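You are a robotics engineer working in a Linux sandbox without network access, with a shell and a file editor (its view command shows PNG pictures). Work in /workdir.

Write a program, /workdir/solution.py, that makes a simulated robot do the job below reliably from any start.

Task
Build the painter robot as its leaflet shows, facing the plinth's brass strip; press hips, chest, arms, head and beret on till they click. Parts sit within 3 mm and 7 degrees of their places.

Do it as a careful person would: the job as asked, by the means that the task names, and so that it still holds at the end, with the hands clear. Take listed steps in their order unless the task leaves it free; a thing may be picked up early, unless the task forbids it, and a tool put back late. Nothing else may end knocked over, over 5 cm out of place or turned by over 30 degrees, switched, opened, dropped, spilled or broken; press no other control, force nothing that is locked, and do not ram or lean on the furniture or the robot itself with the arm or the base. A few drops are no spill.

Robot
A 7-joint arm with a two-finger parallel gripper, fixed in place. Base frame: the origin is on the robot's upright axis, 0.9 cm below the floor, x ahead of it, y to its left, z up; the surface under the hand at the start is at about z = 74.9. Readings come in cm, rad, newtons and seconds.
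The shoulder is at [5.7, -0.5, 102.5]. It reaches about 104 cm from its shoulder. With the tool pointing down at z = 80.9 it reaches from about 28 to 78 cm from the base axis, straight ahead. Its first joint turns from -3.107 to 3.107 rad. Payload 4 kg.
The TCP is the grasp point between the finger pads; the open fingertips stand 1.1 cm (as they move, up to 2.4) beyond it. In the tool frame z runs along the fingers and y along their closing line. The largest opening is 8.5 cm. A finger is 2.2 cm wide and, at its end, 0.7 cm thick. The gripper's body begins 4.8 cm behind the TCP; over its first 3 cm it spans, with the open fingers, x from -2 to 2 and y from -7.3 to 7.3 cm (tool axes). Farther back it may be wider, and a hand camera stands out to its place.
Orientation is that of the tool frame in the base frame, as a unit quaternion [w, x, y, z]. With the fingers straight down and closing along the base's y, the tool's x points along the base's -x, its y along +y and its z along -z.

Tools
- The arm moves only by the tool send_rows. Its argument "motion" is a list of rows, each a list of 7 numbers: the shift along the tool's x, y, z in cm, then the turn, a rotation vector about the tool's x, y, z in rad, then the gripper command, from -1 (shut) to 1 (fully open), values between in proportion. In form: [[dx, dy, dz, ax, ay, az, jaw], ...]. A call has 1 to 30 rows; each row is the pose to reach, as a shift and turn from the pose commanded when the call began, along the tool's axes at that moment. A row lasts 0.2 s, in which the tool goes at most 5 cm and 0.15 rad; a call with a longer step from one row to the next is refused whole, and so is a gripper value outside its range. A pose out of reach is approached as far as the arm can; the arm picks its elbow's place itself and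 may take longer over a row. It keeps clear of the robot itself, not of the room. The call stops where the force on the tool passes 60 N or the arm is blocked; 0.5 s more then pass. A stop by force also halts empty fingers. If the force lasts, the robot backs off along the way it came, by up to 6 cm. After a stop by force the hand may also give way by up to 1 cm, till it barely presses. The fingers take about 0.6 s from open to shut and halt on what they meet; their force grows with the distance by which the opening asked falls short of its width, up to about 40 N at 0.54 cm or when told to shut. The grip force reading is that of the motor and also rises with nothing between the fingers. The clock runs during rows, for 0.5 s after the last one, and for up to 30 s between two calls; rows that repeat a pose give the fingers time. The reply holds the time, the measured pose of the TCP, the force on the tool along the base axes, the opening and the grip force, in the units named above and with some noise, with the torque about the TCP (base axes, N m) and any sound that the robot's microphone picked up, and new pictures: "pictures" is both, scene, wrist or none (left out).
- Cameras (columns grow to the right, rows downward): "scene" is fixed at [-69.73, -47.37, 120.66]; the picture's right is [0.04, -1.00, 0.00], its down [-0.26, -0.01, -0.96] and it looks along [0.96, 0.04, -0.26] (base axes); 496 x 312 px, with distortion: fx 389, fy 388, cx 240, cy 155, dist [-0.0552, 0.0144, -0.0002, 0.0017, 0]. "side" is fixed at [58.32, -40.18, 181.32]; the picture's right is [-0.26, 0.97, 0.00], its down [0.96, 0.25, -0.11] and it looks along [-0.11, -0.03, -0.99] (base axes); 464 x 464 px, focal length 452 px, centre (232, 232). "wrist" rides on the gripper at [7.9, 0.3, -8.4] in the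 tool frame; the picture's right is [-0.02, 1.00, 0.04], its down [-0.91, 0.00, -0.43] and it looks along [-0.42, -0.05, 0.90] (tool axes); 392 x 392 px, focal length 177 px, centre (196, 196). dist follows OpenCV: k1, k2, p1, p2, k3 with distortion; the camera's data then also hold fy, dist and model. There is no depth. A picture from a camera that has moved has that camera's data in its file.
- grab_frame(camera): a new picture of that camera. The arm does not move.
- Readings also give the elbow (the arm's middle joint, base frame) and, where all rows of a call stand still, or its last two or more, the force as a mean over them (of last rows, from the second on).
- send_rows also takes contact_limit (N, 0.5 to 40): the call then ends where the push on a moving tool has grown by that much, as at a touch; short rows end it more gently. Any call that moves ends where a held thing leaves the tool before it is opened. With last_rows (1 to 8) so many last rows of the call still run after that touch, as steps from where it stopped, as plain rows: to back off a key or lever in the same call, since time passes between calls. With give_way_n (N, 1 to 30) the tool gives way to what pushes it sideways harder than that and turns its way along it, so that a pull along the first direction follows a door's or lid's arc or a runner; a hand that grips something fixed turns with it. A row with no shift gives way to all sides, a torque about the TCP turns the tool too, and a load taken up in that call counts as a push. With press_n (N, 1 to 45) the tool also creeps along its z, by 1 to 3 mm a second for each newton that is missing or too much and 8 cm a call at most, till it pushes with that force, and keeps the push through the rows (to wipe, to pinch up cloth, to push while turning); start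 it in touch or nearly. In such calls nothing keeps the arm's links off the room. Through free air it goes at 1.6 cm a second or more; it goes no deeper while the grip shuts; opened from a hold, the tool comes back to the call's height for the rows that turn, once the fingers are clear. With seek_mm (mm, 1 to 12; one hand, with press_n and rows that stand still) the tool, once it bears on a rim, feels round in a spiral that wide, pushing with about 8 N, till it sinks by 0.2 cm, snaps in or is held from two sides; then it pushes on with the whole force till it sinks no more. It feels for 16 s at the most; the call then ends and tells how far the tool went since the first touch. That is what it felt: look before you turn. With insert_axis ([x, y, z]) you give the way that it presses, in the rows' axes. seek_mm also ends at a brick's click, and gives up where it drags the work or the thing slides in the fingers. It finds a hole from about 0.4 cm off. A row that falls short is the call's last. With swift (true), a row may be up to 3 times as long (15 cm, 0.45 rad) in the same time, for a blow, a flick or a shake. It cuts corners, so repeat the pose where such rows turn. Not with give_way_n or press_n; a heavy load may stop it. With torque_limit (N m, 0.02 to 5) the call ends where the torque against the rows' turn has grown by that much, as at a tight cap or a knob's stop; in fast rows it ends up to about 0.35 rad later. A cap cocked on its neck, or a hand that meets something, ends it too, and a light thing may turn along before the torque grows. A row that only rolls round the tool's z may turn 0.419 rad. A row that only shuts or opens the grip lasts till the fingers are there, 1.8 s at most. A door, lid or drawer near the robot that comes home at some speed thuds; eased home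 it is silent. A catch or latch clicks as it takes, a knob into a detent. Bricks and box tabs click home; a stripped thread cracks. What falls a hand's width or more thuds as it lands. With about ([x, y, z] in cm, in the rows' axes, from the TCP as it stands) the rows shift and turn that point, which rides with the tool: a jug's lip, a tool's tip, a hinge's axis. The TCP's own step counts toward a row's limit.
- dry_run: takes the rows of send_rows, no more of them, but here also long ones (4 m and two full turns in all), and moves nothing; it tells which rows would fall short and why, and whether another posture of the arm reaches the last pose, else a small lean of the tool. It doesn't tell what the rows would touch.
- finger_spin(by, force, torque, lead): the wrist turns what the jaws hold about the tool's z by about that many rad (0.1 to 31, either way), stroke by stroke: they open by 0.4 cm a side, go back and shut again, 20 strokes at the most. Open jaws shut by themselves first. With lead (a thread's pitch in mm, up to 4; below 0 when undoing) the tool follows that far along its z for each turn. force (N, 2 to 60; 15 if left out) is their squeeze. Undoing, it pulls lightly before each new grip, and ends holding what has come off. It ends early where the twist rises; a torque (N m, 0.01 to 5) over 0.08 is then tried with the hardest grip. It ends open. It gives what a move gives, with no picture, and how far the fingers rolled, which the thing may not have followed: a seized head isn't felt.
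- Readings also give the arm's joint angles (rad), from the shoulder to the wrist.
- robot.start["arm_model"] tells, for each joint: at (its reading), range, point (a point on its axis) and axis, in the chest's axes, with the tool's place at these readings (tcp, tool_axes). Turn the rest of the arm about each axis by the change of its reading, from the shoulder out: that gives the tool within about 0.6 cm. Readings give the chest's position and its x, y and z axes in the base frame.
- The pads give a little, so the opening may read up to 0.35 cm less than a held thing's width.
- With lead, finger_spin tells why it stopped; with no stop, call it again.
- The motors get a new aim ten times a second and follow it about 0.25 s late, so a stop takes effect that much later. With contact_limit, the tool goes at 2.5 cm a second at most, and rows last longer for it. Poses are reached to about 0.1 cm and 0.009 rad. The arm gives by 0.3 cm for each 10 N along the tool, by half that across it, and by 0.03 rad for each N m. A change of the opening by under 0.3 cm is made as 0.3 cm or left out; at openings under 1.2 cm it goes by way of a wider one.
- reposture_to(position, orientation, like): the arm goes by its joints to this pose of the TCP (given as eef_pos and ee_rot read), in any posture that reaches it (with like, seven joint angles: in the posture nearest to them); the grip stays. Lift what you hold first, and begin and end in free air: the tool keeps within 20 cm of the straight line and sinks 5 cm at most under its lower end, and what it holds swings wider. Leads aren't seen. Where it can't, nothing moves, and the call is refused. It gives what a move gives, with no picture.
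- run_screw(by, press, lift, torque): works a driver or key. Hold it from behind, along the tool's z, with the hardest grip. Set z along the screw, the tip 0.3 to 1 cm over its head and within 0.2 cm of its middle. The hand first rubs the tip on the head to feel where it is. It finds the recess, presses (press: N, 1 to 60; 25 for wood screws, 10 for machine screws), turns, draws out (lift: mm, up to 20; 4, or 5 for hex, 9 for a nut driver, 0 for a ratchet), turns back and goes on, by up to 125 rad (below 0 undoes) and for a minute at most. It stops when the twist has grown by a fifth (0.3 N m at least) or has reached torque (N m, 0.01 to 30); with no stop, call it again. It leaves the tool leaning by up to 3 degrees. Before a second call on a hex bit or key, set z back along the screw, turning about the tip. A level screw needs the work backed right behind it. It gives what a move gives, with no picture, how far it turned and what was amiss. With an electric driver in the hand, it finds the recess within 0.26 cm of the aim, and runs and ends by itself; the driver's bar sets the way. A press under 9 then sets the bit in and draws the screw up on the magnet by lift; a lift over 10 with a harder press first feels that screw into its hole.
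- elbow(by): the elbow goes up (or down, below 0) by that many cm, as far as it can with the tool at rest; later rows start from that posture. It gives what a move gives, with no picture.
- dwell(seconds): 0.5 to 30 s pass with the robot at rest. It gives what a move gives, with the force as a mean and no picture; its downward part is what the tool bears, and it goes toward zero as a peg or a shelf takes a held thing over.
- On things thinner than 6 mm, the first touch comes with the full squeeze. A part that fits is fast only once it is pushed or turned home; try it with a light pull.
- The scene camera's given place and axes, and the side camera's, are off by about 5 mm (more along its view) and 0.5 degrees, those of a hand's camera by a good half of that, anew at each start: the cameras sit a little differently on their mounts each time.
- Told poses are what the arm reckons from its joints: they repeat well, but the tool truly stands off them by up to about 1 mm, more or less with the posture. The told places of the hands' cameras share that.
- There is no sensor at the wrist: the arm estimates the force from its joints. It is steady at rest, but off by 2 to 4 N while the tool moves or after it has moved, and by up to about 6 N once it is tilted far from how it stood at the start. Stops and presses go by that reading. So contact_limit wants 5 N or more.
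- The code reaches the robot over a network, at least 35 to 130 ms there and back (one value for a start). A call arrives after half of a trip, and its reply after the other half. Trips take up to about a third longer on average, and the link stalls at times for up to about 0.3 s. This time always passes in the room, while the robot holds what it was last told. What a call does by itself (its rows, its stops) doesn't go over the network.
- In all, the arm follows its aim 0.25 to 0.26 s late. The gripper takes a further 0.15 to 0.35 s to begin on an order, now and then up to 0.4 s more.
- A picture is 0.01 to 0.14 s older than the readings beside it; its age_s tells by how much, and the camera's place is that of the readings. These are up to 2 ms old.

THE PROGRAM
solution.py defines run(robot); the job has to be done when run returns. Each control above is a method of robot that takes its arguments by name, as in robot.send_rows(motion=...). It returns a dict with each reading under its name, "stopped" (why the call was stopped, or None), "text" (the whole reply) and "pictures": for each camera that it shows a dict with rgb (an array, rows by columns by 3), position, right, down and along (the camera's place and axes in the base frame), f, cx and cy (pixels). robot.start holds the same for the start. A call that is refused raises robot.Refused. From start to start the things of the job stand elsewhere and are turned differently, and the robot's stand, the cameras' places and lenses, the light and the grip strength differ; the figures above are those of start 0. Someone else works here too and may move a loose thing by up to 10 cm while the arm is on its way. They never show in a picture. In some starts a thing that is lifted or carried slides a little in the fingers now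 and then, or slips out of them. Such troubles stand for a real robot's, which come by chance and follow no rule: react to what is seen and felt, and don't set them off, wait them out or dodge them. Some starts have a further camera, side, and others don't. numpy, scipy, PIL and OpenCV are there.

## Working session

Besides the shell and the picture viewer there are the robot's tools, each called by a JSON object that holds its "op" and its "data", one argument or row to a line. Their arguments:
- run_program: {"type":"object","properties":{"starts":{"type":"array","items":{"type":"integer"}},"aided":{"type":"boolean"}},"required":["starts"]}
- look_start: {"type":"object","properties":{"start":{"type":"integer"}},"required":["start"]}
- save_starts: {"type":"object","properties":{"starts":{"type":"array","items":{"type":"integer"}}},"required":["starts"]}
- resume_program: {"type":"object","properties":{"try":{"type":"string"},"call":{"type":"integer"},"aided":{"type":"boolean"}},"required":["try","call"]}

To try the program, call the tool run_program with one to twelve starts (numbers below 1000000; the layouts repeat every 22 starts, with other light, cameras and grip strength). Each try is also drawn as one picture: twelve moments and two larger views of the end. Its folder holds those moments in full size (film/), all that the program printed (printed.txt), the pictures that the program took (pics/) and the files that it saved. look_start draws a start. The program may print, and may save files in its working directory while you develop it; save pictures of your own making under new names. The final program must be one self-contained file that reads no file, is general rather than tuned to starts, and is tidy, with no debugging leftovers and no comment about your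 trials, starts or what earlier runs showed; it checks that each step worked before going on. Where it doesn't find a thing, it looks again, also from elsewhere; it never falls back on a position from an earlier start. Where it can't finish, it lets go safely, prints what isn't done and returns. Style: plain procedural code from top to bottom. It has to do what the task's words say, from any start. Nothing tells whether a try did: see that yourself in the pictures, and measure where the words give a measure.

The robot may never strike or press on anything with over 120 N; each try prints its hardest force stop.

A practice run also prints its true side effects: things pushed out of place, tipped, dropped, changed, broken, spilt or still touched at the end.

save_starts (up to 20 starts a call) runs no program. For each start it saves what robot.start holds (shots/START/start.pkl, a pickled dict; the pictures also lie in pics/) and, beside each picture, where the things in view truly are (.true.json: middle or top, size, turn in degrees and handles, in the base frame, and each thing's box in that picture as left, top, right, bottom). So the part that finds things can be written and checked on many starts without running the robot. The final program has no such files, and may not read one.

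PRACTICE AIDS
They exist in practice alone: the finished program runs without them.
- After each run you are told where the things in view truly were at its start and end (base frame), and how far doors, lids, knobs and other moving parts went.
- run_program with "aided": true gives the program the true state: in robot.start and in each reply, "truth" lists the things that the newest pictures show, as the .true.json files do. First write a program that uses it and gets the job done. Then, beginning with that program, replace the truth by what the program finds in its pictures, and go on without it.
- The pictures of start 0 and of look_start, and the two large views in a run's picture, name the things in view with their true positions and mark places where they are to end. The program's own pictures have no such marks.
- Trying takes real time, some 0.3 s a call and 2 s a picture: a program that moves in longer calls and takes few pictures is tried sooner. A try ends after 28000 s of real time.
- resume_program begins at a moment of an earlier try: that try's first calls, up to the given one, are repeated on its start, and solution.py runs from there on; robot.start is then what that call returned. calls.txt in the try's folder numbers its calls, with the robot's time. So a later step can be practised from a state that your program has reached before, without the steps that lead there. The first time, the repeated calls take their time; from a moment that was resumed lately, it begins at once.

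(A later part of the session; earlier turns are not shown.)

```bash
cd /workdir && wc -l src/*.py && cat src/10_basics.py src/40_arm.py
```

```text
   78 src/10_basics.py
   40 src/15_shapes.py
  152 src/17_parts.py
   22 src/20_hand.py
   29 src/25_colour.py
  119 src/30_vision.py
  234 src/35_recognise.py
  104 src/38_map.py
  266 src/40_arm.py
  213 src/45_plan.py
  143 src/50_look.py
  170 src/55_find.py
  232 src/60_handle.py
  173 src/70_main.py
 1975 total
"""Builds the painter robot on its plinth, step by step as the leaflet shows.

Lengths are in cm, angles in rad and forces in N. A pose is a 4 x 4 matrix. In a part's own
frame the origin is the mouth of its socket, z is up and the figure's front is along -y.
"""
import functools
import itertools
from types import SimpleNamespace as Record

import cv2
import numpy as np
from scipy import ndimage
from scipy.spatial import ConvexHull
from scipy.spatial.transform import Rotation

# ---------------------------------------------------------------- poses

X, Y, Z = np.eye(3)
PI = np.pi
norm = np.linalg.norm
inv = np.linalg.inv


def unit(v):
    return np.asarray(v, float) / (norm(v, axis=-1, keepdims=True) + 1e-12)


def wrap(angle, period=2 * PI):
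    return (angle + period / 2) % period - period / 2


def pose(place=(0, 0, 0), turn=(0, 0, 0)):
    T = np.eye(4)
    T[:3, :3] = cv2.Rodrigues(np.array(turn, float))[0]
    T[:3, 3] = place
    return T


def spin(axis, angle):
    return pose(turn=axis * angle)


def moved(T, place):
    T = T.copy()
    T[:3, 3] = place
    return T


def raised(T, height):
    return pose(Z * height) @ T


def apply(T, points):
    return np.asarray(points) @ T[:3, :3].T + T[:3, 3]


def turn_of(T):
    return Rotation.from_matrix(T[:3, :3]).as_rotvec()


def nudged(T, step, about):
    """T shifted by step[:3] and turned by step[3:] about a point, all in the outer frame."""
    return pose(about + step[:3], step[3:]) @ pose(-about) @ T


def between(A, B, share):
    turn = turn_of(inv(A) @ B)
    return moved(A @ pose(turn=turn * share), A[:3, 3] + (B[:3, 3] - A[:3, 3]) * share)


def apart(A, B):
    """The difference of two poses, in which a tenth of a radian counts as a centimetre."""
    return norm(A[:3, 3] - B[:3, 3]) + 7 * norm(A[:3, :3] - B[:3, :3])


def lean_of(T):
    return np.arccos(np.clip(T[2, 2], -1, 1))


# ---------------------------------------------------------------- reach and room

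UPPER_ARM, FOREARM, WRIST = 42.07, 31.43, 30.95
DOWN = np.diag([1.0, -1.0, -1.0, 1.0])


def bearing(bot, place):
    return np.arctan2(place[1] - bot.shoulder[1], place[0] - bot.shoulder[0])


def posture(bot, T):
    """Joint angles that reach a tool pose, or each of many, with the elbow up."""
    wrist = T[..., :3, 3] - WRIST * T[..., :3, 2] - bot.shoulder
    bend = ((wrist ** 2).sum(-1) - UPPER_ARM ** 2 - FOREARM ** 2) / (2 * UPPER_ARM * FOREARM)
    q1, q4 = np.arctan2(wrist[..., 1], wrist[..., 0]), np.arccos(np.clip(bend, -1, 1))
    q2 = (np.arctan2(norm(wrist[..., :2], axis=-1), wrist[..., 2])
          - np.arctan2(FOREARM * np.sin(q4), UPPER_ARM + FOREARM * np.cos(q4)))
    forearm = Rotation.from_euler('ZY', np.stack([q1, q2 + q4], -1)).as_matrix()
    M = np.swapaxes(forearm, -1, -2) @ T[..., :3, :3]
    return np.stack([q1, q2, 0 * q1, q4, -np.arctan2(M[..., 1, 2], M[..., 0, 2]),
                     np.arccos(np.clip(M[..., 2, 2], -1, 1)),
                     np.arctan2(M[..., 2, 1], M[..., 2, 0])], -1)


def tool_pose(bot, q):
    return (pose(bot.shoulder, Z * q[0]) @ spin(Y, q[1]) @ pose(Z * UPPER_ARM, Y * q[3])
            @ pose(Z * FOREARM, -Z * q[4]) @ spin(Y, q[5]) @ pose(Z * WRIST, Z * (PI - q[6])))


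def strain(bot, T):
    """How awkward a tool pose, or each of many, is for the arm; infinite if out of reach."""
    q1, _, _, q4, q5, q6, q7 = abs(posture(bot, T)).T
    cost = (0.06 * q7 ** 2 + 2 * np.maximum(q7 - 2.2, 0) + 3 * np.maximum(0.65 - q4, 0)
            + 2 * np.maximum(0.6 - q6, 0))
    fine = (q1 < 2.9) & (q4 > 0.36) & (q4 < 2.45) & (q5 < 1.9) & (q6 > 0.25) & (q6 < 1.95)
    return np.where(fine & (q7 < 2.75), cost, np.inf)


@functools.lru_cache(maxsize=None)
def hand_boxes(width, gap):
    """Boxes round the hand and the sweep of its fingers, in tool x, |y| and z."""
    inner, outer, tip, back = width / 2, gap / 2, tip_of(width), tip_of(gap)
    spans = np.array([[span(1.1), (inner + 0.12, outer + 0.7), (back - 3.8, tip)],
                      [span(0.9), (inner + 0.7, outer + 1.3), (back - 3.8, tip - 0.2)],
                      [span(1.4), (inner + 0.12, outer + 1.7), (back - 5.0, tip - 3.7)],
                      [span(2.0), (inner + 0.3, outer + 3.1), (-7.0, tip - 4.7)],
                      [span(2.0), span(max(6.7, outer + 3.1)), (-9.0, -4.8)],
                      [span(3.9), span(3.9), (-14.0, -7.8)],
                      [(3.8, 10.5), span(1.9), (-14.0, -7.6)],
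                      [(-6.0, -3.3), span(1.9), (-11.0, -7.0)],
                      [(-4.5, 8.7), span(4.7), (-22.0, -13.5)],
                      [span(5.5), span(5.5), (-36.0, -22.0)]])
    return spans.mean(2), np.ptp(spans, axis=2) / 2


def hand_corners(width, gap):
    middles, halves = hand_boxes(width, gap)
    corners = middles[:, None] + halves[:, None] * list(itertools.product((-1, 1), repeat=3))
    return np.r_[corners, corners * (1, -1, 1)].reshape(-1, 3)


def room_for_hand(T, width, gap, points):
    """The distance from the hand at a pose to the nearest of some points, up to 4 cm."""
    local = (points - T[:3, 3]) @ T[:3, :3]
    local[:, 1] = abs(local[:, 1])
    local = local[(abs(local[:, 0] - 2) < 12.5) & (local[:, 1] < 11.5) & (local[:, 2] < 6.5)]
    room = 4.0
    for middle, half in zip(*hand_boxes(width, gap)):
        x, y, z = (abs(local - middle) - half).T
        room = np.maximum(np.maximum(x, y), z).min(initial=room)
    return room


def room_for_arm(bot, T, width, gap, points):
    q = posture(bot, T)
    along = spin(Z, q[0])[:3, :3] @ spin(Y, q[1] + q[3])[:3, 2]
    high = points[points[:, 2] > bot.table + 10] - (T[:3, 3] - WRIST * T[:3, 2])
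    aside = norm(high - np.clip(high @ along, -FOREARM, 0)[:, None] * along, axis=1)
    return min(room_for_hand(T, width, gap, points), aside.min(initial=99) - 6)


def all_but(bot, *some):
    return [thing for thing in bot.things if not any(thing is other for other in some)]


def surroundings(bot, without=None):
    """Points on all the known things that are not in the hand."""
    clouds = [apply(thing.T, skin(thing.kind)) for thing in all_but(bot, without, bot.held)]
    return np.concatenate([np.zeros((0, 3))] + clouds)


def room_in_passing(bot, T, points):
    """The room that the arm and what it holds have at a pose, the table included."""
    gap = round(min(bot.gap, 8.5), 1)
    room = min(room_for_arm(bot, T, gap, gap, points),
               apply(T, hand_corners(gap, gap))[:, 2].min() - bot.table)
    if bot.held:
        own = skin(bot.held.kind)
        local = apply(inv(T @ bot.hold), points)
        beyond = np.maximum(own.min(0) - local, local - own.max(0)).max(1)
        room = min(beyond.min(initial=room), apply(T @ bot.hold, own)[:, 2].min() - bot.table)
    return room


# ---------------------------------------------------------------- moving


class Trouble(Exception):
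    """A step did not go as it should."""


class Slipped(Trouble):
    """The part is no longer between the fingers."""


class Unreached(Trouble):
    """The arm did not get to where it was sent."""


class Lost(Exception):
    """The job cannot go on."""


def take_in(bot, reply):
    w, x, y, z = reply['ee_rot']
    bot.T = pose(reply['eef_pos'], Rotation.from_quat([x, y, z, w]).as_rotvec())
    bot.joints, bot.gap = np.array(reply['joint angles']), reply['finger_gap']
    bot.force, bot.pictures = np.array(reply['force']), reply.get('pictures')
    bot.stopped, bot.text = reply.get('stopped') or '', reply['text']
    bot.clicked |= any(line.startswith('heard') and ('snap' in line or 'click' in line)
                       for line in bot.text.splitlines())


def command(bot, control, **arguments):
    """Calls one of the robot's controls, and checks that what the hand held is still there."""
    try:
        take_in(bot, control(**arguments))
    except bot.robot.Refused as refusal:
        raise Unreached('a move was refused: %s' % refusal)
    if bot.held:
        bot.held.T = bot.T @ bot.hold
        if 'left the tool' in bot.text or bot.gap < 0.6 * bot.width:
            bot.aim = bot.T
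            raise Slipped('the %s slipped from the fingers' % bot.held.kind)


def follow(bot, poses, **options):
    """Sends the tool through poses, keeping track of the pose that is commanded."""
    for first in range(0, len(poses), 30):
        part = poses[first:first + 30]
        steps = [inv(bot.aim) @ T for T in part]
        rows = [[*map(float, S[:3, 3]), *map(float, turn_of(S)), bot.jaw] for S in steps]
        command(bot, bot.robot.send_rows, motion=rows, **options)
        if "row's line" in bot.text:
            bot.aim = min((between(A, B, share) for A, B in zip([bot.aim] + part, part)
                           for share in np.linspace(0, 1, 11)), key=lambda T: apart(T, bot.T))
        else:
            bot.aim = bot.T if bot.stopped or 'press_n' in options else part[-1]
        if bot.stopped or apart(bot.aim, bot.T) > 1:
            break


def paced(corners, step):
    """Rows along a chain of poses, none longer than the step, eased at both ends."""
    run = np.cumsum([0] + [max(norm(B[:3, 3] - A[:3, 3]) / step, norm(turn_of(inv(A) @ B)) / 0.13)
                           + 1e-6 for A, B in zip(corners, corners[1:])])
    count = int(run[-1]) + 1
    shares = np.cumsum([0.4] + [1] * count + [0.4] if count > 1 and step > 1 else [1] * count)
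    at = np.interp(shares / shares[-1] * run[-1], run, np.arange(len(run)))
    index = np.minimum(at.astype(int), len(run) - 2)
    return [between(corners[i], corners[i + 1], a - i) for a, i in zip(at, index)]


def move(bot, *corners, step=3.5):
    """Moves through free air, and makes sure that the tool has arrived."""
    for _ in range(3):
        follow(bot, paced([bot.aim, *corners], step))
        if bot.stopped:
            raise Unreached('the arm ' + bot.stopped)
        off = inv(corners[-1]) @ bot.T
        arrived = norm(off[:3, 3]) < 0.2 and norm(turn_of(off)) < 0.014
        LOG(keep=dict(off=off)); arrived or LOG('  off', off[:3, 3].round(2), turn_of(off).round(3), bot.joints)
        bot.aim = between(bot.aim, bot.T, 0.3 if arrived else 1)
        if arrived:
            return
        nearest = np.argmin([apart(bot.T, T) for T in corners])
        corners = corners[min(nearest + 1, len(corners) - 1):]
    raise Unreached('the arm did not reach a pose')


def feel(bot, T, step=0.3, limit=6.0):
    """Moves straight towards a pose; tells whether something was met on the way."""
    for attempt in range(6):
        before = bot.T
        follow(bot, paced([bot.aim, T], step if not attempt else min(step, 0.15)),
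               contact_limit=limit)
        if not bot.stopped or (attempt and apart(before, bot.T) < 0.15):
            break
    return bool(bot.stopped)


def set_jaw(bot, gap):
    bot.jaw = float(np.clip(gap / 4.25 - 1, -1, 1))
    follow(bot, [bot.aim])


def lifted_to(bot, T, height):
    """A pose raised to a height, drawn in and straightened as far as the arm's joints ask."""
    T = raised(T, max(height - T[2, 3], 0))
    for _ in range(4):
        wrist = T[:3, 3] - WRIST * T[:3, 2] - bot.shoulder
        excess = norm(wrist[:2]) - np.sqrt(max(72.4 ** 2 - wrist[2] ** 2, 400))
        T = pose(-unit(wrist * (1, 1, 0)) * max(excess, 0)) @ T
        q = posture(bot, T)
        if q[5] < 1.96:
            break
        T = moved(tool_pose(bot, np.r_[q[:5], 1.94, q[6]]), T[:3, 3])
    return T


def travel(bot, T):
    """Goes to a pose by a way that passes over everything known."""
    points = np.r_[surroundings(bot), bot.clutter]
    first, last = posture(bot, bot.aim), posture(bot, T)
    first[6] = bot.joints[6] + wrap(first[6] - bot.joints[6])
    count = int(max(abs(last - first).max() / 0.12, norm(T[:3, 3] - bot.aim[:3, 3]) / 2)) + 2
    way = [bot.aim] + [tool_pose(bot, q) for q in np.linspace(first, last, count)[1:-1]] + [T]
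    ends = [room_in_passing(bot, end, points) - 0.1 for end in (bot.aim, T)]
    heights = []
    for W in way:
        need = min(2.5, ends[0] + apart(W, way[0]) / 3, ends[1] + apart(W, T) / 3)
        heights.append(next((z for z in np.arange(W[2, 3], bot.table + 40, 1.5)
                             if room_in_passing(bot, lifted_to(bot, W, z), points) > need),
                            bot.table + 40))
    heights = np.minimum(np.maximum.accumulate(heights), np.maximum.accumulate(heights[::-1])[::-1])
    lifts = np.where(heights > [W[2, 3] + 0.01 for W in way], heights, 0)
    heights = ndimage.maximum_filter1d(lifts, 3)
    up = [lifted_to(bot, bot.aim, z) for z in np.arange(bot.aim[2, 3] + 3, heights[0], 3)]
    down = [lifted_to(bot, T, z) for z in np.arange(T[2, 3] + 3, heights[-1], 3)]
    move(bot, *up, *[lifted_to(bot, W, z) for W, z in zip(way, heights)], *down[::-1], T)


def hand_pose(bot, place, yaw=0.0, lean=0.0, sway=0.0):
    """The tool at a place: camera outwards but for the yaw, fingers leaning outwards and aside."""
    return (pose(place, Z * bearing(bot, place)) @ spin(Y, -lean) @ spin(X, sway) @ spin(Z, yaw)
            @ DOWN)


def perch(bot, angle, radius=37, height=36, lean=0.35):
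    """A tool pose high over the table at a bearing."""
    place = apply(pose((*bot.shoulder[:2], bot.table), Z * angle), (radius, 0, height))
    return hand_pose(bot, place, lean=lean)


def withdraw(bot):
    """Takes the hand straight up, and the arm into its usual posture."""
    heights = np.linspace(bot.aim[2, 3], bot.table + 37, 6)[1:]
    follow(bot, paced([bot.aim] + [lifted_to(bot, bot.aim, z) for z in heights], 3.5))
    bot.aim = bot.T
    if bot.T[2, 3] > bot.table + 30:
        T = perch(bot, bearing(bot, bot.T[:3, 3]))
        x, y, z, w = Rotation.from_matrix(T[:3, :3]).as_quat().tolist()
        command(bot, bot.robot.reposture_to, position=T[:3, 3].tolist(), orientation=[w, x, y, z],
                like=posture(bot, T).tolist())
        bot.aim = bot.T
```

```bash
cd /workdir && cat src/50_look.py src/55_find.py
```

```text
# ---------------------------------------------------------------- looking

NEAR, FAR = 19, 30
SIGHT_LINES = unit([(-down, aside, 1) for down in (0.05, 0.45) for aside in (-0.45, 0, 0.45)])


def as_view(picture, tool, gap):
    told = pose(picture['position'], turn_of(np.c_[picture['right'], picture['down'],
                                                   picture['along']]))
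    view = Record(told=told, T=told, f=picture['f'], rgb=np.asarray(picture['rgb']),
                  centre=np.array([picture['cx'], picture['cy']]) - 0.5,
                  hand=(hand_solids(round(min(gap, 8.5), 1)), tool))
    view.size = np.array(view.rgb.shape[1::-1])
    view.blocked = cover(view, [view.hand], 8)
    return view


def snap(bot):
    """A picture from the hand's camera, with the arm at rest."""
    follow(bot, [bot.aim], pictures='wrist')
    view = as_view(bot.pictures['wrist'], bot.T, bot.gap)
    view.T = view.told @ bot.eye
    LOG(keep=dict(view=view, bot=bot))
    return develop(view, bot.white)


def viewpoints(bot, place, distance, slant, count, variety):
    """Tool poses that show a place from different sides, at about a slant from straight above."""
    angles = np.array(list(itertools.product(np.linspace(-1.8, 1.8, 7), (-0.3, 0, 0.3, 0.6, 0.9),
                                             (-0.45, 0, 0.45))))
    tools = np.repeat([hand_pose(bot, place, *angle) for angle in angles], len(SIGHT_LINES), 0)
    sights = np.einsum('nij,nj->ni', tools[:, :3, :3], np.tile(SIGHT_LINES, (len(angles), 1)))
    tools[:, :3, 3] -= distance * sights + tools[:, :3, :3] @ bot.camera
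    others = [thing for thing in bot.things if norm(place_of(thing) - place) > 3]
    hidden = cast(place + Z, -sights, bodies_of(others))[0] < distance
    merit = (-strain(bot, tools) - 2 * abs(np.arccos(-sights[:, 2]) - slant) - 1.5 * hidden
             - np.repeat(0.5 * abs(angles[:, 1:]).sum(1), len(SIGHT_LINES)))
    points = np.r_[surroundings(bot), bot.clutter]
    chosen, parallax, turned = [], np.full(len(tools), 0.9), np.full(len(tools), 1.5)
    while len(chosen) < count and np.isfinite(merit.max()):
        k = np.argmax(merit + 3 * parallax + variety * turned)
        merit[k] = -np.inf
        if room_in_passing(bot, tools[k], points) > 2.5 and (
                apply(tools[k], hand_corners(0.0, 8.5))[:, 2].min() > bot.table + 5.5):
            chosen.append(tools[k])
            parallax = np.minimum(parallax, norm(sights - sights[k], axis=1))
            turned = np.minimum(turned, norm(tools[:, :3, :3] - tools[k, :3, :3], axis=(1, 2)))
    return chosen


def views_of(bot, place, distance, slant=0.55, count=3, variety=0.0):
    if bot.gap < 6:
        set_jaw(bot, 8.5)
    for farther in (0, 6, 12, 20):
        tools = viewpoints(bot, place, distance + farther, slant, count, variety)
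        if len(tools) == count:
            break
    tools.sort(key=lambda T: -posture(bot, T)[6] * np.sign(bot.joints[6]))
    views = []
    for tool in tools:
        travel(bot, tool)
        views.append(snap(bot))
    return views


def sweep(bot, angles, radius, height, lean):
    """Pictures from along an arc high over the table."""
    views = []
    for angle in angles[abs(angles) < 2.85]:
        travel(bot, perch(bot, angle, radius, height, lean))
        views.append(snap(bot))
    return views


def calibrate(bot, views, height_leeway):
    """Finds the plinth's pose together with how the camera truly sits on the hand."""
    plinth, start = bot.plinth, bot.plinth.T
    prior = np.diag(1 / np.array([0.3, 0.3, 0.6] + [0.006] * 3 + [3, 3, height_leeway, 1]) ** 2)
    for window in (12, 10, 8, 6, 4, 3, 2, 2, 2):
        H = prior
        g = -prior @ np.r_[bot.eye[:3, 3], turn_of(bot.eye), (plinth.T - start)[:3, 3], 0]
        for view in views:
            view.T = view.told @ bot.eye
            world, slopes, miss, weight = edge_terms(view, SOLIDS['plinth'], plinth.T, [view.hand],
                                                     window, 300)
            seen = slopes @ view.T[:3, :3]
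            J = np.c_[-seen, np.cross(seen, apply(inv(view.T), world)), slopes,
                      np.cross(world - plinth.T[:3, 3], slopes)[:, 2]]
            weight = weight * (2 / window) ** 2
            H, g = H + J.T @ (J * weight[:, None]), g + J.T @ (weight * miss)
        step = np.linalg.solve(H, g)
        bot.eye = bot.eye @ pose(step[:3], step[3:6])
        plinth.T = nudged(plinth.T, np.r_[step[6:9], Z * step[9]], plinth.T[:3, 3])


def figure_solids(bot):
    """The plinth and all that is built on it as one body, in the plinth's frame."""
    return [solid(piece.colour, apply(inv(bot.plinth.T) @ thing.T, piece.points))
            for thing in bot.built.values() for piece in SOLIDS[thing.kind]]


def shift_figure(bot, T):
    change = T @ inv(bot.plinth.T)
    LOG('  figure', (T - bot.plinth.T)[:2, 3].round(2), turn_of(change)[2].round(3))
    for thing in bot.built.values():
        thing.T = change @ thing.T


def track_figure(bot, views):
    """Corrects where the figure stands, and makes sure that the views show it there."""
    figure = list(bot.built.values())
    shift_figure(bot, fit(views, figure_solids(bot), bot.plinth.T, STANDING, all_but(bot, *figure),
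                          (8, 5, 3, 2, 2)))
    verdicts = [judge(views, thing.kind, thing.T, all_but(bot, thing))
                for thing in figure[:1] + figure[1:][-5:]]
    LOG('  Q', np.average([v.quality for v in verdicts], weights=[v.shown for v in verdicts]).round(2), round(sum(v.shown for v in verdicts), 1))
    if sum(verdict.shown * (0.25 - verdict.quality) for verdict in verdicts) > 0.03:
        raise Trouble('the plinth is not where it was')


def find_figure(bot):
    """Finds the figure anew from high above, in case it has been pushed."""
    base = bot.plinth.T
    radius = np.clip(norm(base[:2, 3] - bot.shoulder[:2]) - 20, 30, 50)
    if bot.gap < 6:
        set_jaw(bot, 8.5)
    views = sweep(bot, bearing(bot, base[:3, 3]) + np.array([-0.35, 0, 0.35]), radius, 35, 0.35)
    poses = base @ [pose((x, y, 0), Z * 0.15 * turn)
                    for x, y, turn in itertools.product(range(-13, 14), range(-13, 14), range(-5, 6))]
    aims = np.concatenate([apply(thing.T, skin(thing.kind)) for thing in bot.built.values()])
    score = 0
    for view in views:
        ways = unit(aims[::len(aims) // 300] - view.T[:3, 3])
        reach, colour, body, _ = cast(view.T[:3, 3], ways, [(figure_solids(bot), base)])
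        points = apply(inv(base), view.T[:3, 3] + ways[body == 0] * reach[body == 0, None])
        world = points @ np.swapaxes(poses[:, :3, :3], 1, 2) + poses[:, None, :3, 3]
        row, column, shown = pixels_at(view, world, view.blocked)
        score = score + ((view.like[colour[body == 0], row, column] / 255 - 0.45) * shown).mean(1)
    if score.max() > 0 and score[len(poses) // 2] < 0.85 * score.max():
        shift_figure(bot, poses[score.argmax()])
        track_figure(bot, views)
        track_figure(bot, views_of(bot, place_of(list(bot.built.values())[-1]), 22))

# ---------------------------------------------------------------- finding the plinth and the parts


def loose(bot, kind):
    return [thing for thing in all_but(bot, *bot.built.values()) if thing.kind == kind]


def missing(bot):
    """The kinds of which not all are known."""
    kit = [step.kind for step in STEPS] + ['stand']
    have = [thing.kind for thing in bot.things]
    return [kind for kind in SOLIDS if kit.count(kind) > have.count(kind)]


def forget(bot, thing):
    bot.things = all_but(bot, thing)
    bot.last_seen[thing.kind] = place_of(thing)


def note_parts(bot, views, middle, radius, yard=None):
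    """Adds the missing parts that some views show at a level."""
    if missing(bot):
        for thing in recognise(views, missing(bot), middle, radius, bot.things, yard):
            if thing.kind in missing(bot):
                bot.things.append(thing)


def spot_plinth(bot, views):
    """The likeliest plinth within reach in some views, if any."""
    leeway = np.array([1, 1, 1, 0.002, 0.002, 0.3])
    offers = [measure(best_views(views, place_of(offer), 6), 'plinth', offer.T, leeway, [])
              for level in bot.table + np.array([-1.2, 0, 1.2])
              for offer in recognise(views, ['plinth'], np.r_[bot.shoulder[:2], level], 90, [])
              if norm(offer.T[:2, 3] - bot.shoulder[:2]) < 84]
    return max(offers, key=lambda offer: offer.quality, default=None)


def touch_table(bot):
    """The table's height as the shut fingertips feel it near the plinth."""
    points = surroundings(bot)
    spots = bot.bare[bot.bare[:, 2] > 3, :2]
    spots = spots[np.argsort(norm(spots - bot.plinth.T[:2, 3], axis=1))]
    for spot in spots:
        tool = hand_pose(bot, np.r_[spot, bot.table + tip_of(0.0)])
        if (room_for_hand(raised(tool, 0.5), 0.0, 2.0, np.r_[points, bot.clutter]) > 3
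                and np.isfinite(strain(bot, raised(tool, 8)))):
            set_jaw(bot, 0)
            travel(bot, raised(tool, 8))
            move(bot, raised(tool, 1.0))
            touched = feel(bot, raised(tool, -1.2), 0.1, 5)
            height = bot.T[2, 3] - tip_of(0.0)
            move(bot, raised(tool, 8))
            return height if touched else bot.table
    return bot.table


def find_plinth(bot):
    """Looks over the table till the plinth shows; gives the views taken."""
    views = []
    for angles, radius in ((np.linspace(-1.4, 1.4, 9), 37), (np.linspace(2.4, -2.4, 17), 52)):
        views += sweep(bot, bot.ahead + angles, radius, 35, 0.35)
        bot.white = table_white(views)
        plinth = spot_plinth(bot, [develop(view, bot.white) for view in views])
        if plinth:
            bot.plinth, bot.table = plinth, plinth.T[2, 3]
            bot.things, bot.built = [plinth], {'plinth': plinth}
            return views
    raise Lost('the plinth was not found')


def survey(bot):
    """Finds the table, the plinth, the camera's true seat and the parts."""
    withdraw(bot)
    bot.eye = np.eye(4)
    views = find_plinth(bot)
    middle = bot.plinth.T[:3, 3]
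    views += sweep(bot, bearing(bot, middle) + np.linspace(0.85, -0.85, 7), 58, 33, 0.25)
    map_table(bot, views)
    close = views_of(bot, middle + 4 * Z, 22, 0.55, 9, 4.0)
    calibrate(bot, close, 3.0)
    LOG('calibrated', bot.eye[:3, 3].round(2), turn_of(bot.eye).round(4), bot.plinth.T[:3, 3].round(2), CMP(bot.plinth))
    if sum(judge([view], 'plinth', bot.plinth.T, []).quality > 0.25 for view in close) < 8:
        raise Trouble('the plinth is not where it was')
    bot.table = bot.plinth.T[2, 3]
    for view in views:
        view.T = view.told @ bot.eye
    note_parts(bot, views + close, bot.plinth.T[:3, 3], 70, bot.yard)
    map_table(bot, views)
    LOG('survey', CMP(*bot.things), missing(bot))
    for lead in leads_near(bot, middle)[:4]:
        if missing(bot):
            look_round(bot, lead + Z, NEAR + 3)
    map_table(bot, views)
    bot.table = bot.plinth.T[2, 3] = touch_table(bot)
    calibrate(bot, close, 0.01)
    bot.home = bot.plinth.T
    LOG('touched', bot.eye[:3, 3].round(2), turn_of(bot.eye).round(4), round(bot.table, 2), CMP(bot.plinth), missing(bot))
    return True


def leads_near(bot, place):
    """The spots where something unknown lies, nearest first."""
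    return sorted((lead for lead in bot.leads if bot.yard[cell_of(lead)]
                   and all(norm(place_of(thing) - lead) > 3 for thing in bot.things)),
                  key=lambda lead: norm(lead - place))


def look_round(bot, place, distance, suspect=None):
    """Looks at a place, and brings up to date what is known of the loose parts round it."""
    views = views_of(bot, place, distance)
    for thing in all_but(bot, *bot.built.values()):
        if thing is suspect:
            forget(bot, thing)
        elif norm(place_of(thing) - place) < 0.6 * distance:
            verdict = judge(views, thing.kind, thing.T, all_but(bot, thing))
            if verdict.shown > 1.5 and verdict.colours < 0.35:
                LOG('  gone', thing.kind, round(verdict.colours, 2))
                forget(bot, thing)
    note_parts(bot, views, np.r_[place[:2], bot.table], distance)
    plinth_top = apply(bot.plinth.T, 2.25 * Z)
    if norm(place - plinth_top) < 15:
        note_parts(bot, views, plinth_top, 7)
    return views


def measure_loose(bot, kind):
    """A loose part of a kind, freshly measured from near by, if it is about where it was."""
    for _ in range(5):
        if not loose(bot, kind):
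            break
        thing = loose(bot, kind)[-1]
        place = place_of(thing)
        views = look_round(bot, place, NEAR, thing)
        for found in loose(bot, kind):
            if norm(place_of(found) - place) < 4:
                LOG('  found', CMP(found), round(found.colours, 2), round(lean_of(found.T), 2), round(found.T[2, 3] - bot.table, 2))
                return found
        again = measure(views, kind, thing.T, ANY_WAY, bot.things)
        if again.quality > 0.35:
            bot.things.append(again)
            return again
    return None


def locate(bot, kind):
    """Finds a loose part, looking farther and farther afield if it is not where it was."""
    thing = measure_loose(bot, kind)
    plinth = bot.plinth.T[:3, 3]
    last = np.r_[bot.last_seen.get(kind, plinth)[:2], bot.table]
    for place in (last, plinth):
        if not thing:
            LOG('  look far', place.round())
            look_round(bot, place + Z, FAR)
            thing = measure_loose(bot, kind)
    for inner, outer in ((37, 58), (30, 50)):
        if not thing:
            LOG('  new survey')
            angles = bearing(bot, plinth) + np.linspace(-1.2, 1.2, 8)
            views = sweep(bot, angles, inner, 35, 0.3) + sweep(bot, angles[::-1], outer, 34, 0.3)
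            note_parts(bot, views, plinth, 80, bot.yard)
            map_table(bot, views)
            thing = measure_loose(bot, kind)
        for lead in leads_near(bot, last)[:5]:
            if not thing:
                look_round(bot, lead + Z, NEAR + 3)
                thing = measure_loose(bot, kind)
    if not thing:
        raise Lost('the %s was not found' % kind)
    return thing
```

```bash
cd /workdir && cat src/60_handle.py src/70_main.py
```

```text
# ---------------------------------------------------------------- handling parts

CLICK_FORCE = 49
IN_HAND = np.array([0.3, 0.05, 0.3, 0.01, 0.1, 0.01])
JUST_GRIPPED = np.array([0.05, 0.05, 0.02, 0.003, 0.003, 0.01])
ON_PEG = np.array([0.2, 0.2, 0.3, 0.02, 0.02, 0.1])
SLIDING = np.array([0.3, 0.3, 0.005, 0.002, 0.002, 0.05])


def over(tool, kind, T, extra):
    """A grasp pose drawn back till the fingertips stand clear above the part."""
    way = unit(Z - tool[:3, 1] * tool[2, 1])
    top = apply(T, skin(kind))[:, 2].max()
    return pose(way * max(top + 2.6 + extra - tool[2, 3], 2.5)) @ tool


def squared(hold, planned):
    """A part's pose in the hand once the pads have centred it and turned it flat to them."""
    middle = apply(hold @ inv(planned), Z * 1.5)
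    return nudged(hold, np.r_[-Y * middle[1], np.cross(hold[:3, :3] @ planned[1, :3], Y)], middle)


def confirm(bot, thing):
    """A last look at a part from just above it."""
    view = snap(bot)
    seen = measure([view], thing.kind, thing.T, SLIDING, all_but(bot, thing))
    LOG('  confirm', (seen.T - thing.T)[:3, 3].round(2), round(seen.colours, 2), round(seen.quality, 2))
    if seen.colours < 0.6 * thing.colours or norm(place_of(seen) - place_of(thing)) > 0.6:
        raise Trouble('the %s has moved' % thing.kind)
    thing.T = between(thing.T, seen.T, 0.5)


def hold_as_seen(bot, view, hold):
    T = fit([view], SOLIDS[bot.held.kind], bot.T @ hold, IN_HAND, all_but(bot, bot.held),
            (10, 7, 5, 3, 2, 2, 2), bot.T[:3, :3])
    return inv(bot.T) @ T


def study_held(bot, view):
    """Sees whether the part has slid in the fingers since it was gripped."""
    old = bot.hold
    bot.hold = bot.sight_error @ hold_as_seen(bot, view, inv(bot.sight_error) @ bot.hold)
    bot.held.T = bot.T @ bot.hold
    LOG('  held', (bot.hold - old)[:3, 3].round(2), turn_of(bot.hold @ inv(old)).round(3), judge([view], bot.held.kind, bot.held.T, all_but(bot, bot.held)).quality.round(2), CMP(bot.held))


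def take_hold(bot, thing, plan):
    """Grips a thing as planned, and notes how it sits in the fingers."""
    thing.T = plan.tool @ plan.hold
    set_jaw(bot, opening(plan.width))
    travel(bot, lifted_to(bot, over(plan.tool, thing.kind, thing.T, 1.2), 0))
    confirm(bot, thing)
    tool = thing.T @ inv(plan.hold)
    above = lifted_to(bot, over(tool, thing.kind, thing.T, 0.5), 0)
    move(bot, above)
    bot.failed_grips.append(tool)
    if feel(bot, tool, 0.4):
        if apart(bot.T, tool) > 0.6:
            move(bot, above)
            raise Trouble('the fingers met something beside the ' + thing.kind)
        follow(bot, [raised(bot.aim, 0.25)])
    set_jaw(bot, 0)
    if abs(bot.gap - plan.width) > 0.4:
        LOG('  gap', bot.gap)
        set_jaw(bot, opening(max(plan.width, bot.gap)))
        move(bot, above)
        raise Trouble('the fingers did not get the ' + thing.kind)
    bot.failed_grips.pop()
    bot.held, bot.width = thing, plan.width
    bot.hold = squared(inv(bot.T) @ thing.T, plan.hold)
    view = snap(bot)
    bot.hold = inv(bot.T) @ fit([view], SOLIDS[thing.kind], thing.T, JUST_GRIPPED, all_but(bot, thing))
    seen = hold_as_seen(bot, view, bot.hold)
    bot.sight_error = bot.hold @ inv(seen) if apart(seen, bot.hold) < 0.8 else np.eye(4)
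    LOG('  gripped', bot.gap, (bot.hold - plan.hold)[:3, 3].round(2), 'bias', (seen - bot.hold)[:3, 3].round(2), turn_of(seen @ inv(bot.hold)).round(3))


def lift(bot):
    """Lifts the held part off the table or its peg, or lets go of it if it is caught."""
    if feel(bot, lifted_to(bot, bot.aim, bot.aim[2, 3] + rise_to_free(bot, bot.held)), 0.5, 14):
        let_go(bot)
        raise Trouble('the part does not come free')


def let_go(bot):
    thing, bot.held = bot.held, None
    set_jaw(bot, opening(bot.width))
    move(bot, lifted_to(bot, over(bot.aim, thing.kind, thing.T, 1.0), 0), step=2)


def set_down(bot, goal):
    travel(bot, lifted_to(bot, raised(goal @ inv(bot.hold), 2.5), 0))
    study_held(bot, snap(bot))
    tool = goal @ inv(bot.hold)
    move(bot, raised(tool, 0.8))
    if feel(bot, raised(tool, -0.3), 0.15, 5):
        ease_off(bot)
    let_go(bot)


def ease_off(bot):
    """Takes the push off what the tool bears on."""
    follow(bot, paced([bot.aim, raised(bot.aim, max(bot.T[2, 3] - bot.aim[2, 3], 0) + 0.05)], 0.8))


def press(bot, force, depth):
    """Pushes straight down, harder and harder, till a click, or up to a force or a depth."""
    start, unloaded = bot.T, bot.force[2]
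    for _ in range(22):
        follow(bot, [raised(bot.aim, -0.3)] * 2)
        if (bot.clicked or bot.stopped or bot.force[2] - unloaded > force
                or start[2, 3] - bot.T[2, 3] > depth):
            break
    LOG('  press', force, (bot.T - start)[:3, 3].round(2), bot.force, bot.clicked, bot.stopped[:30])
    ease_off(bot)


def press_with_fingertips(bot, thing):
    """Presses a part home with the lowest edge of the shut fingertips, right over its socket."""
    own = skin(thing.kind)
    top = apply(thing.T, Z * own[norm(own[:, :2], axis=1) < 0.7, 2].max())
    points = surroundings(bot, thing)
    least, tool = np.inf, None
    for lean, yaw in itertools.product((0, 0.1, 0.17, 0.25, 0.35, 0.5), np.arange(24) * PI / 12):
        T = hand_pose(bot, top, yaw, lean)
        T = T @ pose(np.r_[np.clip(T[2, :2] / 0.04, -1, 1) * (1.05, 0.65), -tip_of(0.0)])
        cost = (strain(bot, raised(T, 2)) + 3 * lean + crowding(bot, T, 0.0, points)
                + sum(apart(T, failed) < 5 for failed in bot.failed_grips))
        if cost < least:
            least, tool = cost, T
    if tool is None:
        raise Trouble('the fingertips cannot reach the ' + thing.kind)
    set_jaw(bot, 0)
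    travel(bot, raised(tool, 1.5))
    if feel(bot, raised(tool, -1.8), 0.2):
        press(bot, CLICK_FORCE, 1.3)
    if not bot.clicked:
        bot.failed_grips.append(tool)
    move(bot, raised(bot.aim, 2))


# ---------------------------------------------------------------- putting parts on


def sunk(bot, step):
    """How far the held part has gone onto its peg."""
    mouth = apply(bot.held.T @ inv(bot.facing), np.zeros(3))
    return seat_of(bot, step)[2, 3] + step.depth - mouth[2]


def aim_at_seat(bot, step, touching):
    """The tool pose that seats the held part, from a picture of it and of what is to carry it."""
    view = snap(bot)
    track_figure(bot, [view])
    carrier = bot.built[step.onto]
    old = carrier.T
    carrier.T = fit([view], SOLIDS[carrier.kind], carrier.T, SLIDING / 3, all_but(bot, carrier), (3, 2, 2))
    LOG('  carrier', (carrier.T - old)[:3, 3].round(2), CMP(carrier))
    study_held(bot, view)
    sight = unit(bot.held.T[:3, 3] - view.T[:3, 3])
    if touching and sight[2] < -0.5 and abs(sunk(bot, step) - 0.05) < 0.4:
        excess = sunk(bot, step) - np.clip(sunk(bot, step), 0, 0.2)
        bot.hold = inv(bot.T) @ pose(0.7 * excess * sight / sight[2]) @ bot.held.T
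    return seat_of(bot, step) @ bot.facing @ inv(bot.hold)


def held_over_socket(bot):
    return norm(apply(inv(bot.hold), Z * 1.5)[:2]) < 2


def find_socket(bot, step):
    """Lowers the held part till its socket has taken the peg."""
    enough = min(0.55, 0.6 * step.depth)
    for attempt in range(5):
        tool = aim_at_seat(bot, step, attempt > 0)
        if np.isinf(strain(bot, raised(tool, step.depth + 0.6))):
            break
        if attempt:
            move(bot, raised(bot.aim, 0.8), step=1)
        move(bot, raised(tool, step.depth + 0.6), step=1)
        feel(bot, raised(tool, step.depth - 0.9), 0.15, 5)
        LOG('  touch', bool(bot.stopped), round(sunk(bot, step), 2), (bot.T - tool)[:2, 3].round(2), bot.force)
        if 0.05 < sunk(bot, step) < enough:
            press(bot, 13 if held_over_socket(bot) else 7, enough + 0.15 - sunk(bot, step))
        if attempt and sunk(bot, step) < enough and not bot.clicked:
            follow(bot, [bot.aim] * 3, press_n=10, seek_mm=min(1 + attempt, 4),
                   insert_axis=(-bot.aim[2, :3]).tolist())
            LOG('  seek', round(sunk(bot, step), 2), (bot.T - tool)[:2, 3].round(2), bot.stopped[17:60], bot.force)
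        if bot.clicked or sunk(bot, step) > enough:
            return
    raise Trouble('the %s did not find its place' % step.name)


def put_on(bot, step, plan):
    """Carries the held part over its peg, slides it on, presses it if the grip allows, lets go."""
    thing, bot.clicked = bot.held, False
    bot.facing = inv(raised(seat_of(bot, step), step.slides)) @ plan.goal
    tool = seat_of(bot, step) @ bot.facing @ inv(bot.hold)
    travel(bot, lifted_to(bot, tool, tool[2, 3] + step.depth + 2))
    try:
        find_socket(bot, step)
        left = step.depth - sunk(bot, step)
        met = feel(bot, raised(bot.aim, (step.slides or -0.6) - left), 0.3)
        LOG('  down', met, round(step.depth - sunk(bot, step), 2), bot.force)
        if step.clicks and not bot.clicked and held_over_socket(bot):
            press(bot, CLICK_FORCE, step.depth)
        elif met:
            ease_off(bot)
    except Slipped as slip:
        print(slip)
    let_go(bot)
    thing.T = seat_of(bot, step)


def inspect(bot, step, thing):
    """Measures a part that has been put on; gives its pose as seen from its seat."""
    views = views_of(bot, place_of(thing), 18, 0.8, 2)
    track_figure(bot, views)
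    seat, others = seat_of(bot, step), all_but(bot, thing)
    offers = [measure(views, step.kind, raised(seat, height), ON_PEG, others)
              for height in np.arange(0, step.depth + 0.3, 0.6)]
    seen = max(offers, key=lambda offer: offer.quality + 0.05 * (offer is offers[0]))
    if seen.quality < 0.45:
        seen = max(seen, measure(views, step.kind, seen.T, ANY_WAY, others),
                   key=lambda offer: offer.quality)
    LOG('  inspect', (inv(seat) @ seen.T)[:3, 3].round(2), turn_of(inv(seat) @ seen.T).round(3), round(seen.colours, 2), CMP(seen))
    if seen.quality < 0.2 and not (step.clicks and bot.clicked):
        forget(bot, thing)
        raise Trouble('the %s did not stay on' % step.name)
    thing.T = seen.T
    return inv(seat) @ seen.T

# ---------------------------------------------------------------- the job

TOLD_SURFACE = 74.9


def hardest_step(bot, base):
    """The cost of the most awkward step, were the plinth to stand at a pose."""
    points, worst = apply(base, skin('plinth')), 0
    for step in STEPS:
        number, tools, cost = seat_holds(bot, step, base @ step.seat)
        best = 30
        for k in np.argsort(cost):
            if cost[k] < best:
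                width = grasps(step.kind).width[number[k]]
                best = min(best, cost[k] + crowding(bot, tools[k], width, points))
        worst = max(worst, best)
        points = np.r_[points, apply(base @ step.seat, skin(step.kind))]
    return worst


def plan_plinth(bot):
    """A small move of the plinth that brings the top of the figure within easy reach, if needed."""
    points = surroundings(bot, bot.plinth)
    beside = np.r_[points, bot.clutter[bot.clutter[:, 2] > bot.table + 2]]
    middle = bot.home[:3, 3]
    least, best = hardest_step(bot, bot.plinth.T) - 1.5, None
    LOG('hardest', round(least + 1.5, 2))
    for shift, turn, aside in itertools.product((4.2, 2, 8), (0, -0.42, 0.42, -0.9, 0.9),
                                                (0, -0.5, 0.5, -1, 1)):
        way = -spin(Z, bearing(bot, middle) + aside)[:3, 0]
        goal = nudged(bot.home, np.r_[shift * way, Z * turn], middle)
        room = min((abs(apply(inv(T), beside)[:, :2]) - (6, 5)).max(1).min(initial=9)
                   for T in (between(bot.plinth.T, goal, 0.5), goal))
        cost = 0.2 * abs(turn) + 0.4 * max(2.5 - room, 0) ** 2 + 8 * (shift > 5 or abs(turn) > 0.5)
        if room > 0.7 and cost + 3 < least:
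            cost += hardest_step(bot, goal)
            holds = [handholds(bot, 'plinth', T, 1) for T in (bot.plinth.T, goal)]
            plan = cheapest_chain(bot, 'plinth', holds, points) if cost < least else None
            if plan:
                least, best = cost, plan
                LOG('plinth plan', shift, turn, aside, round(room, 1), round(cost, 2))
    return best


def bring_plinth_near(bot):
    """Slides the plinth by its rods, if it stands too far out to build on."""
    plan = plan_plinth(bot)
    if plan:
        take_hold(bot, bot.plinth, plan)
        tool = plan.goal @ inv(bot.hold)
        follow(bot, paced([bot.aim, raised(bot.aim, 0.7), raised(tool, 0.7), tool], 0.25))
        let_go(bot)
        stand_level(bot)
        track_figure(bot, views_of(bot, plan.goal[:3, 3] + 4 * Z, 22))
    return True


def stand_level(bot):
    bot.plinth.T = pose(np.r_[bot.plinth.T[:2, 3], bot.table], turn_of(bot.plinth.T) * Z)


def build(bot, step):
    """One carry towards a step of the leaflet; tells whether the step is then done."""
    LOG('==', step.name, bot.text[:13].split()[1])
    thing = locate(bot, step.kind)
    plan = plan_grip(bot, thing, step)
    LOG('  plan', plan.final, plan.width, round(plan.cost, 1), 'tilts', round(PI - lean_of(plan.tool), 2), round(PI - lean_of(plan.goal @ inv(plan.hold)), 2))
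    take_hold(bot, thing, plan)
    lift(bot)
    if not plan.final:
        set_down(bot, plan.goal)
        return False
    put_on(bot, step, plan)
    off = inspect(bot, step, thing)
    for _ in range(5):
        if step.clicks and not bot.clicked and norm(off[:2, 3]) < 0.45 and lean_of(off) < 0.3:
            press_with_fingertips(bot, thing)
            off = inspect(bot, step, thing)
    if norm(off[:2, 3]) < 0.33 and off[2, 3] < 0.3 and lean_of(off) < 0.12:
        thing.T = seat_of(bot, step) @ pose(off[:3, 3] * (1, 1, 0), turn_of(off) * Z)
    elif step.clicks and bot.clicked:
        thing.T = seat_of(bot, step)
    else:
        return False
    if step.clicks and not bot.clicked:
        bot.unclicked.append('the click of the ' + step.name)
    bot.built[step.name] = thing
    return True


def review(bot):
    """Looks the finished figure over, and takes back the steps whose parts have come off."""
    views = views_of(bot, apply(bot.plinth.T, (0, -4, 21)), 20, 0.8, 2)
    track_figure(bot, views)
    for step in STEPS[-2:]:
        thing = bot.built[step.name]
        verdict = judge(views, step.kind, thing.T, all_but(bot, thing))
        LOG('review', step.kind, round(verdict.shown, 1), round(verdict.colours, 2))
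        if verdict.shown > 0.5 and verdict.colours < 0.25:
            forget(bot, bot.built.pop(step.name))
    return True


def recover(bot, trouble):
    """After a mishap: gets the hand empty and into free air, and checks on the figure."""
    bot.aim = bot.T
    if bot.held and bot.held is bot.plinth:
        let_go(bot)
    elif isinstance(trouble, Slipped):
        forget(bot, bot.held)
        bot.held = None
    if bot.held:
        lift(bot)
    else:
        feel(bot, lifted_to(bot, bot.aim, bot.aim[2, 3] + 3), 0.5, 12)
    if isinstance(trouble, Unreached):
        withdraw(bot)
    if bot.held:
        set_down(bot, place_aside(bot, bot.held, bot.hold, bot.width))
    if bot.built:
        stand_level(bot)
        find_figure(bot)


def persist(bot, task, *arguments):
    """Goes on with a task till it tells that it is done, recovering from mishaps on the way."""
    trouble = None
    for _ in range(12):
        try:
            if trouble:
                recover(bot, trouble)
                trouble = None
            if task(bot, *arguments):
                return
        except Trouble as mishap:
            trouble = mishap
            print(trouble)
            LOG('  TROUBLE', trouble, (bot.T[:3, 3] - Z * bot.table).round(1))
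    raise Lost('too many tries have failed')


def steps_left(bot):
    return [step for step in STEPS if step.name not in bot.built]


def run(robot):
    bot = Record(robot=robot, shoulder=np.add(robot.start['chest position'], (6, 0, 0)),
                 table=TOLD_SURFACE, eye=np.eye(4), white=np.full(3, 160), things=[], built={},
                 last_seen={}, failed_grips=[], clutter=np.zeros((0, 3)), held=None, jaw=1.0,
                 clicked=False, unclicked=[])
    take_in(bot, robot.start)
    bot.aim, bot.ahead = bot.T, bearing(bot, bot.T[:3, 3])
    bot.camera = apply(inv(bot.T), bot.pictures['wrist']['position'])
    try:
        persist(bot, survey)
        persist(bot, bring_plinth_near)
        for _ in range(3):
            if steps_left(bot):
                for step in steps_left(bot):
                    persist(bot, build, step)
                persist(bot, review)
    except Lost as reason:
        print('Stopping: %s.' % reason)
    try:
        if bot.held:
            feel(bot, raised(bot.aim, bot.table - bot.aim[2, 3]))
            let_go(bot)
        travel(bot, perch(bot, bearing(bot, bot.T[:3, 3]), 33, 38))
    except Trouble as trouble:
        print(trouble)
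    undone = bot.unclicked + [step.name for step in steps_left(bot)]
    print('Not done: %s.' % ', '.join(undone) if undone else 'The painter robot is built.')
```

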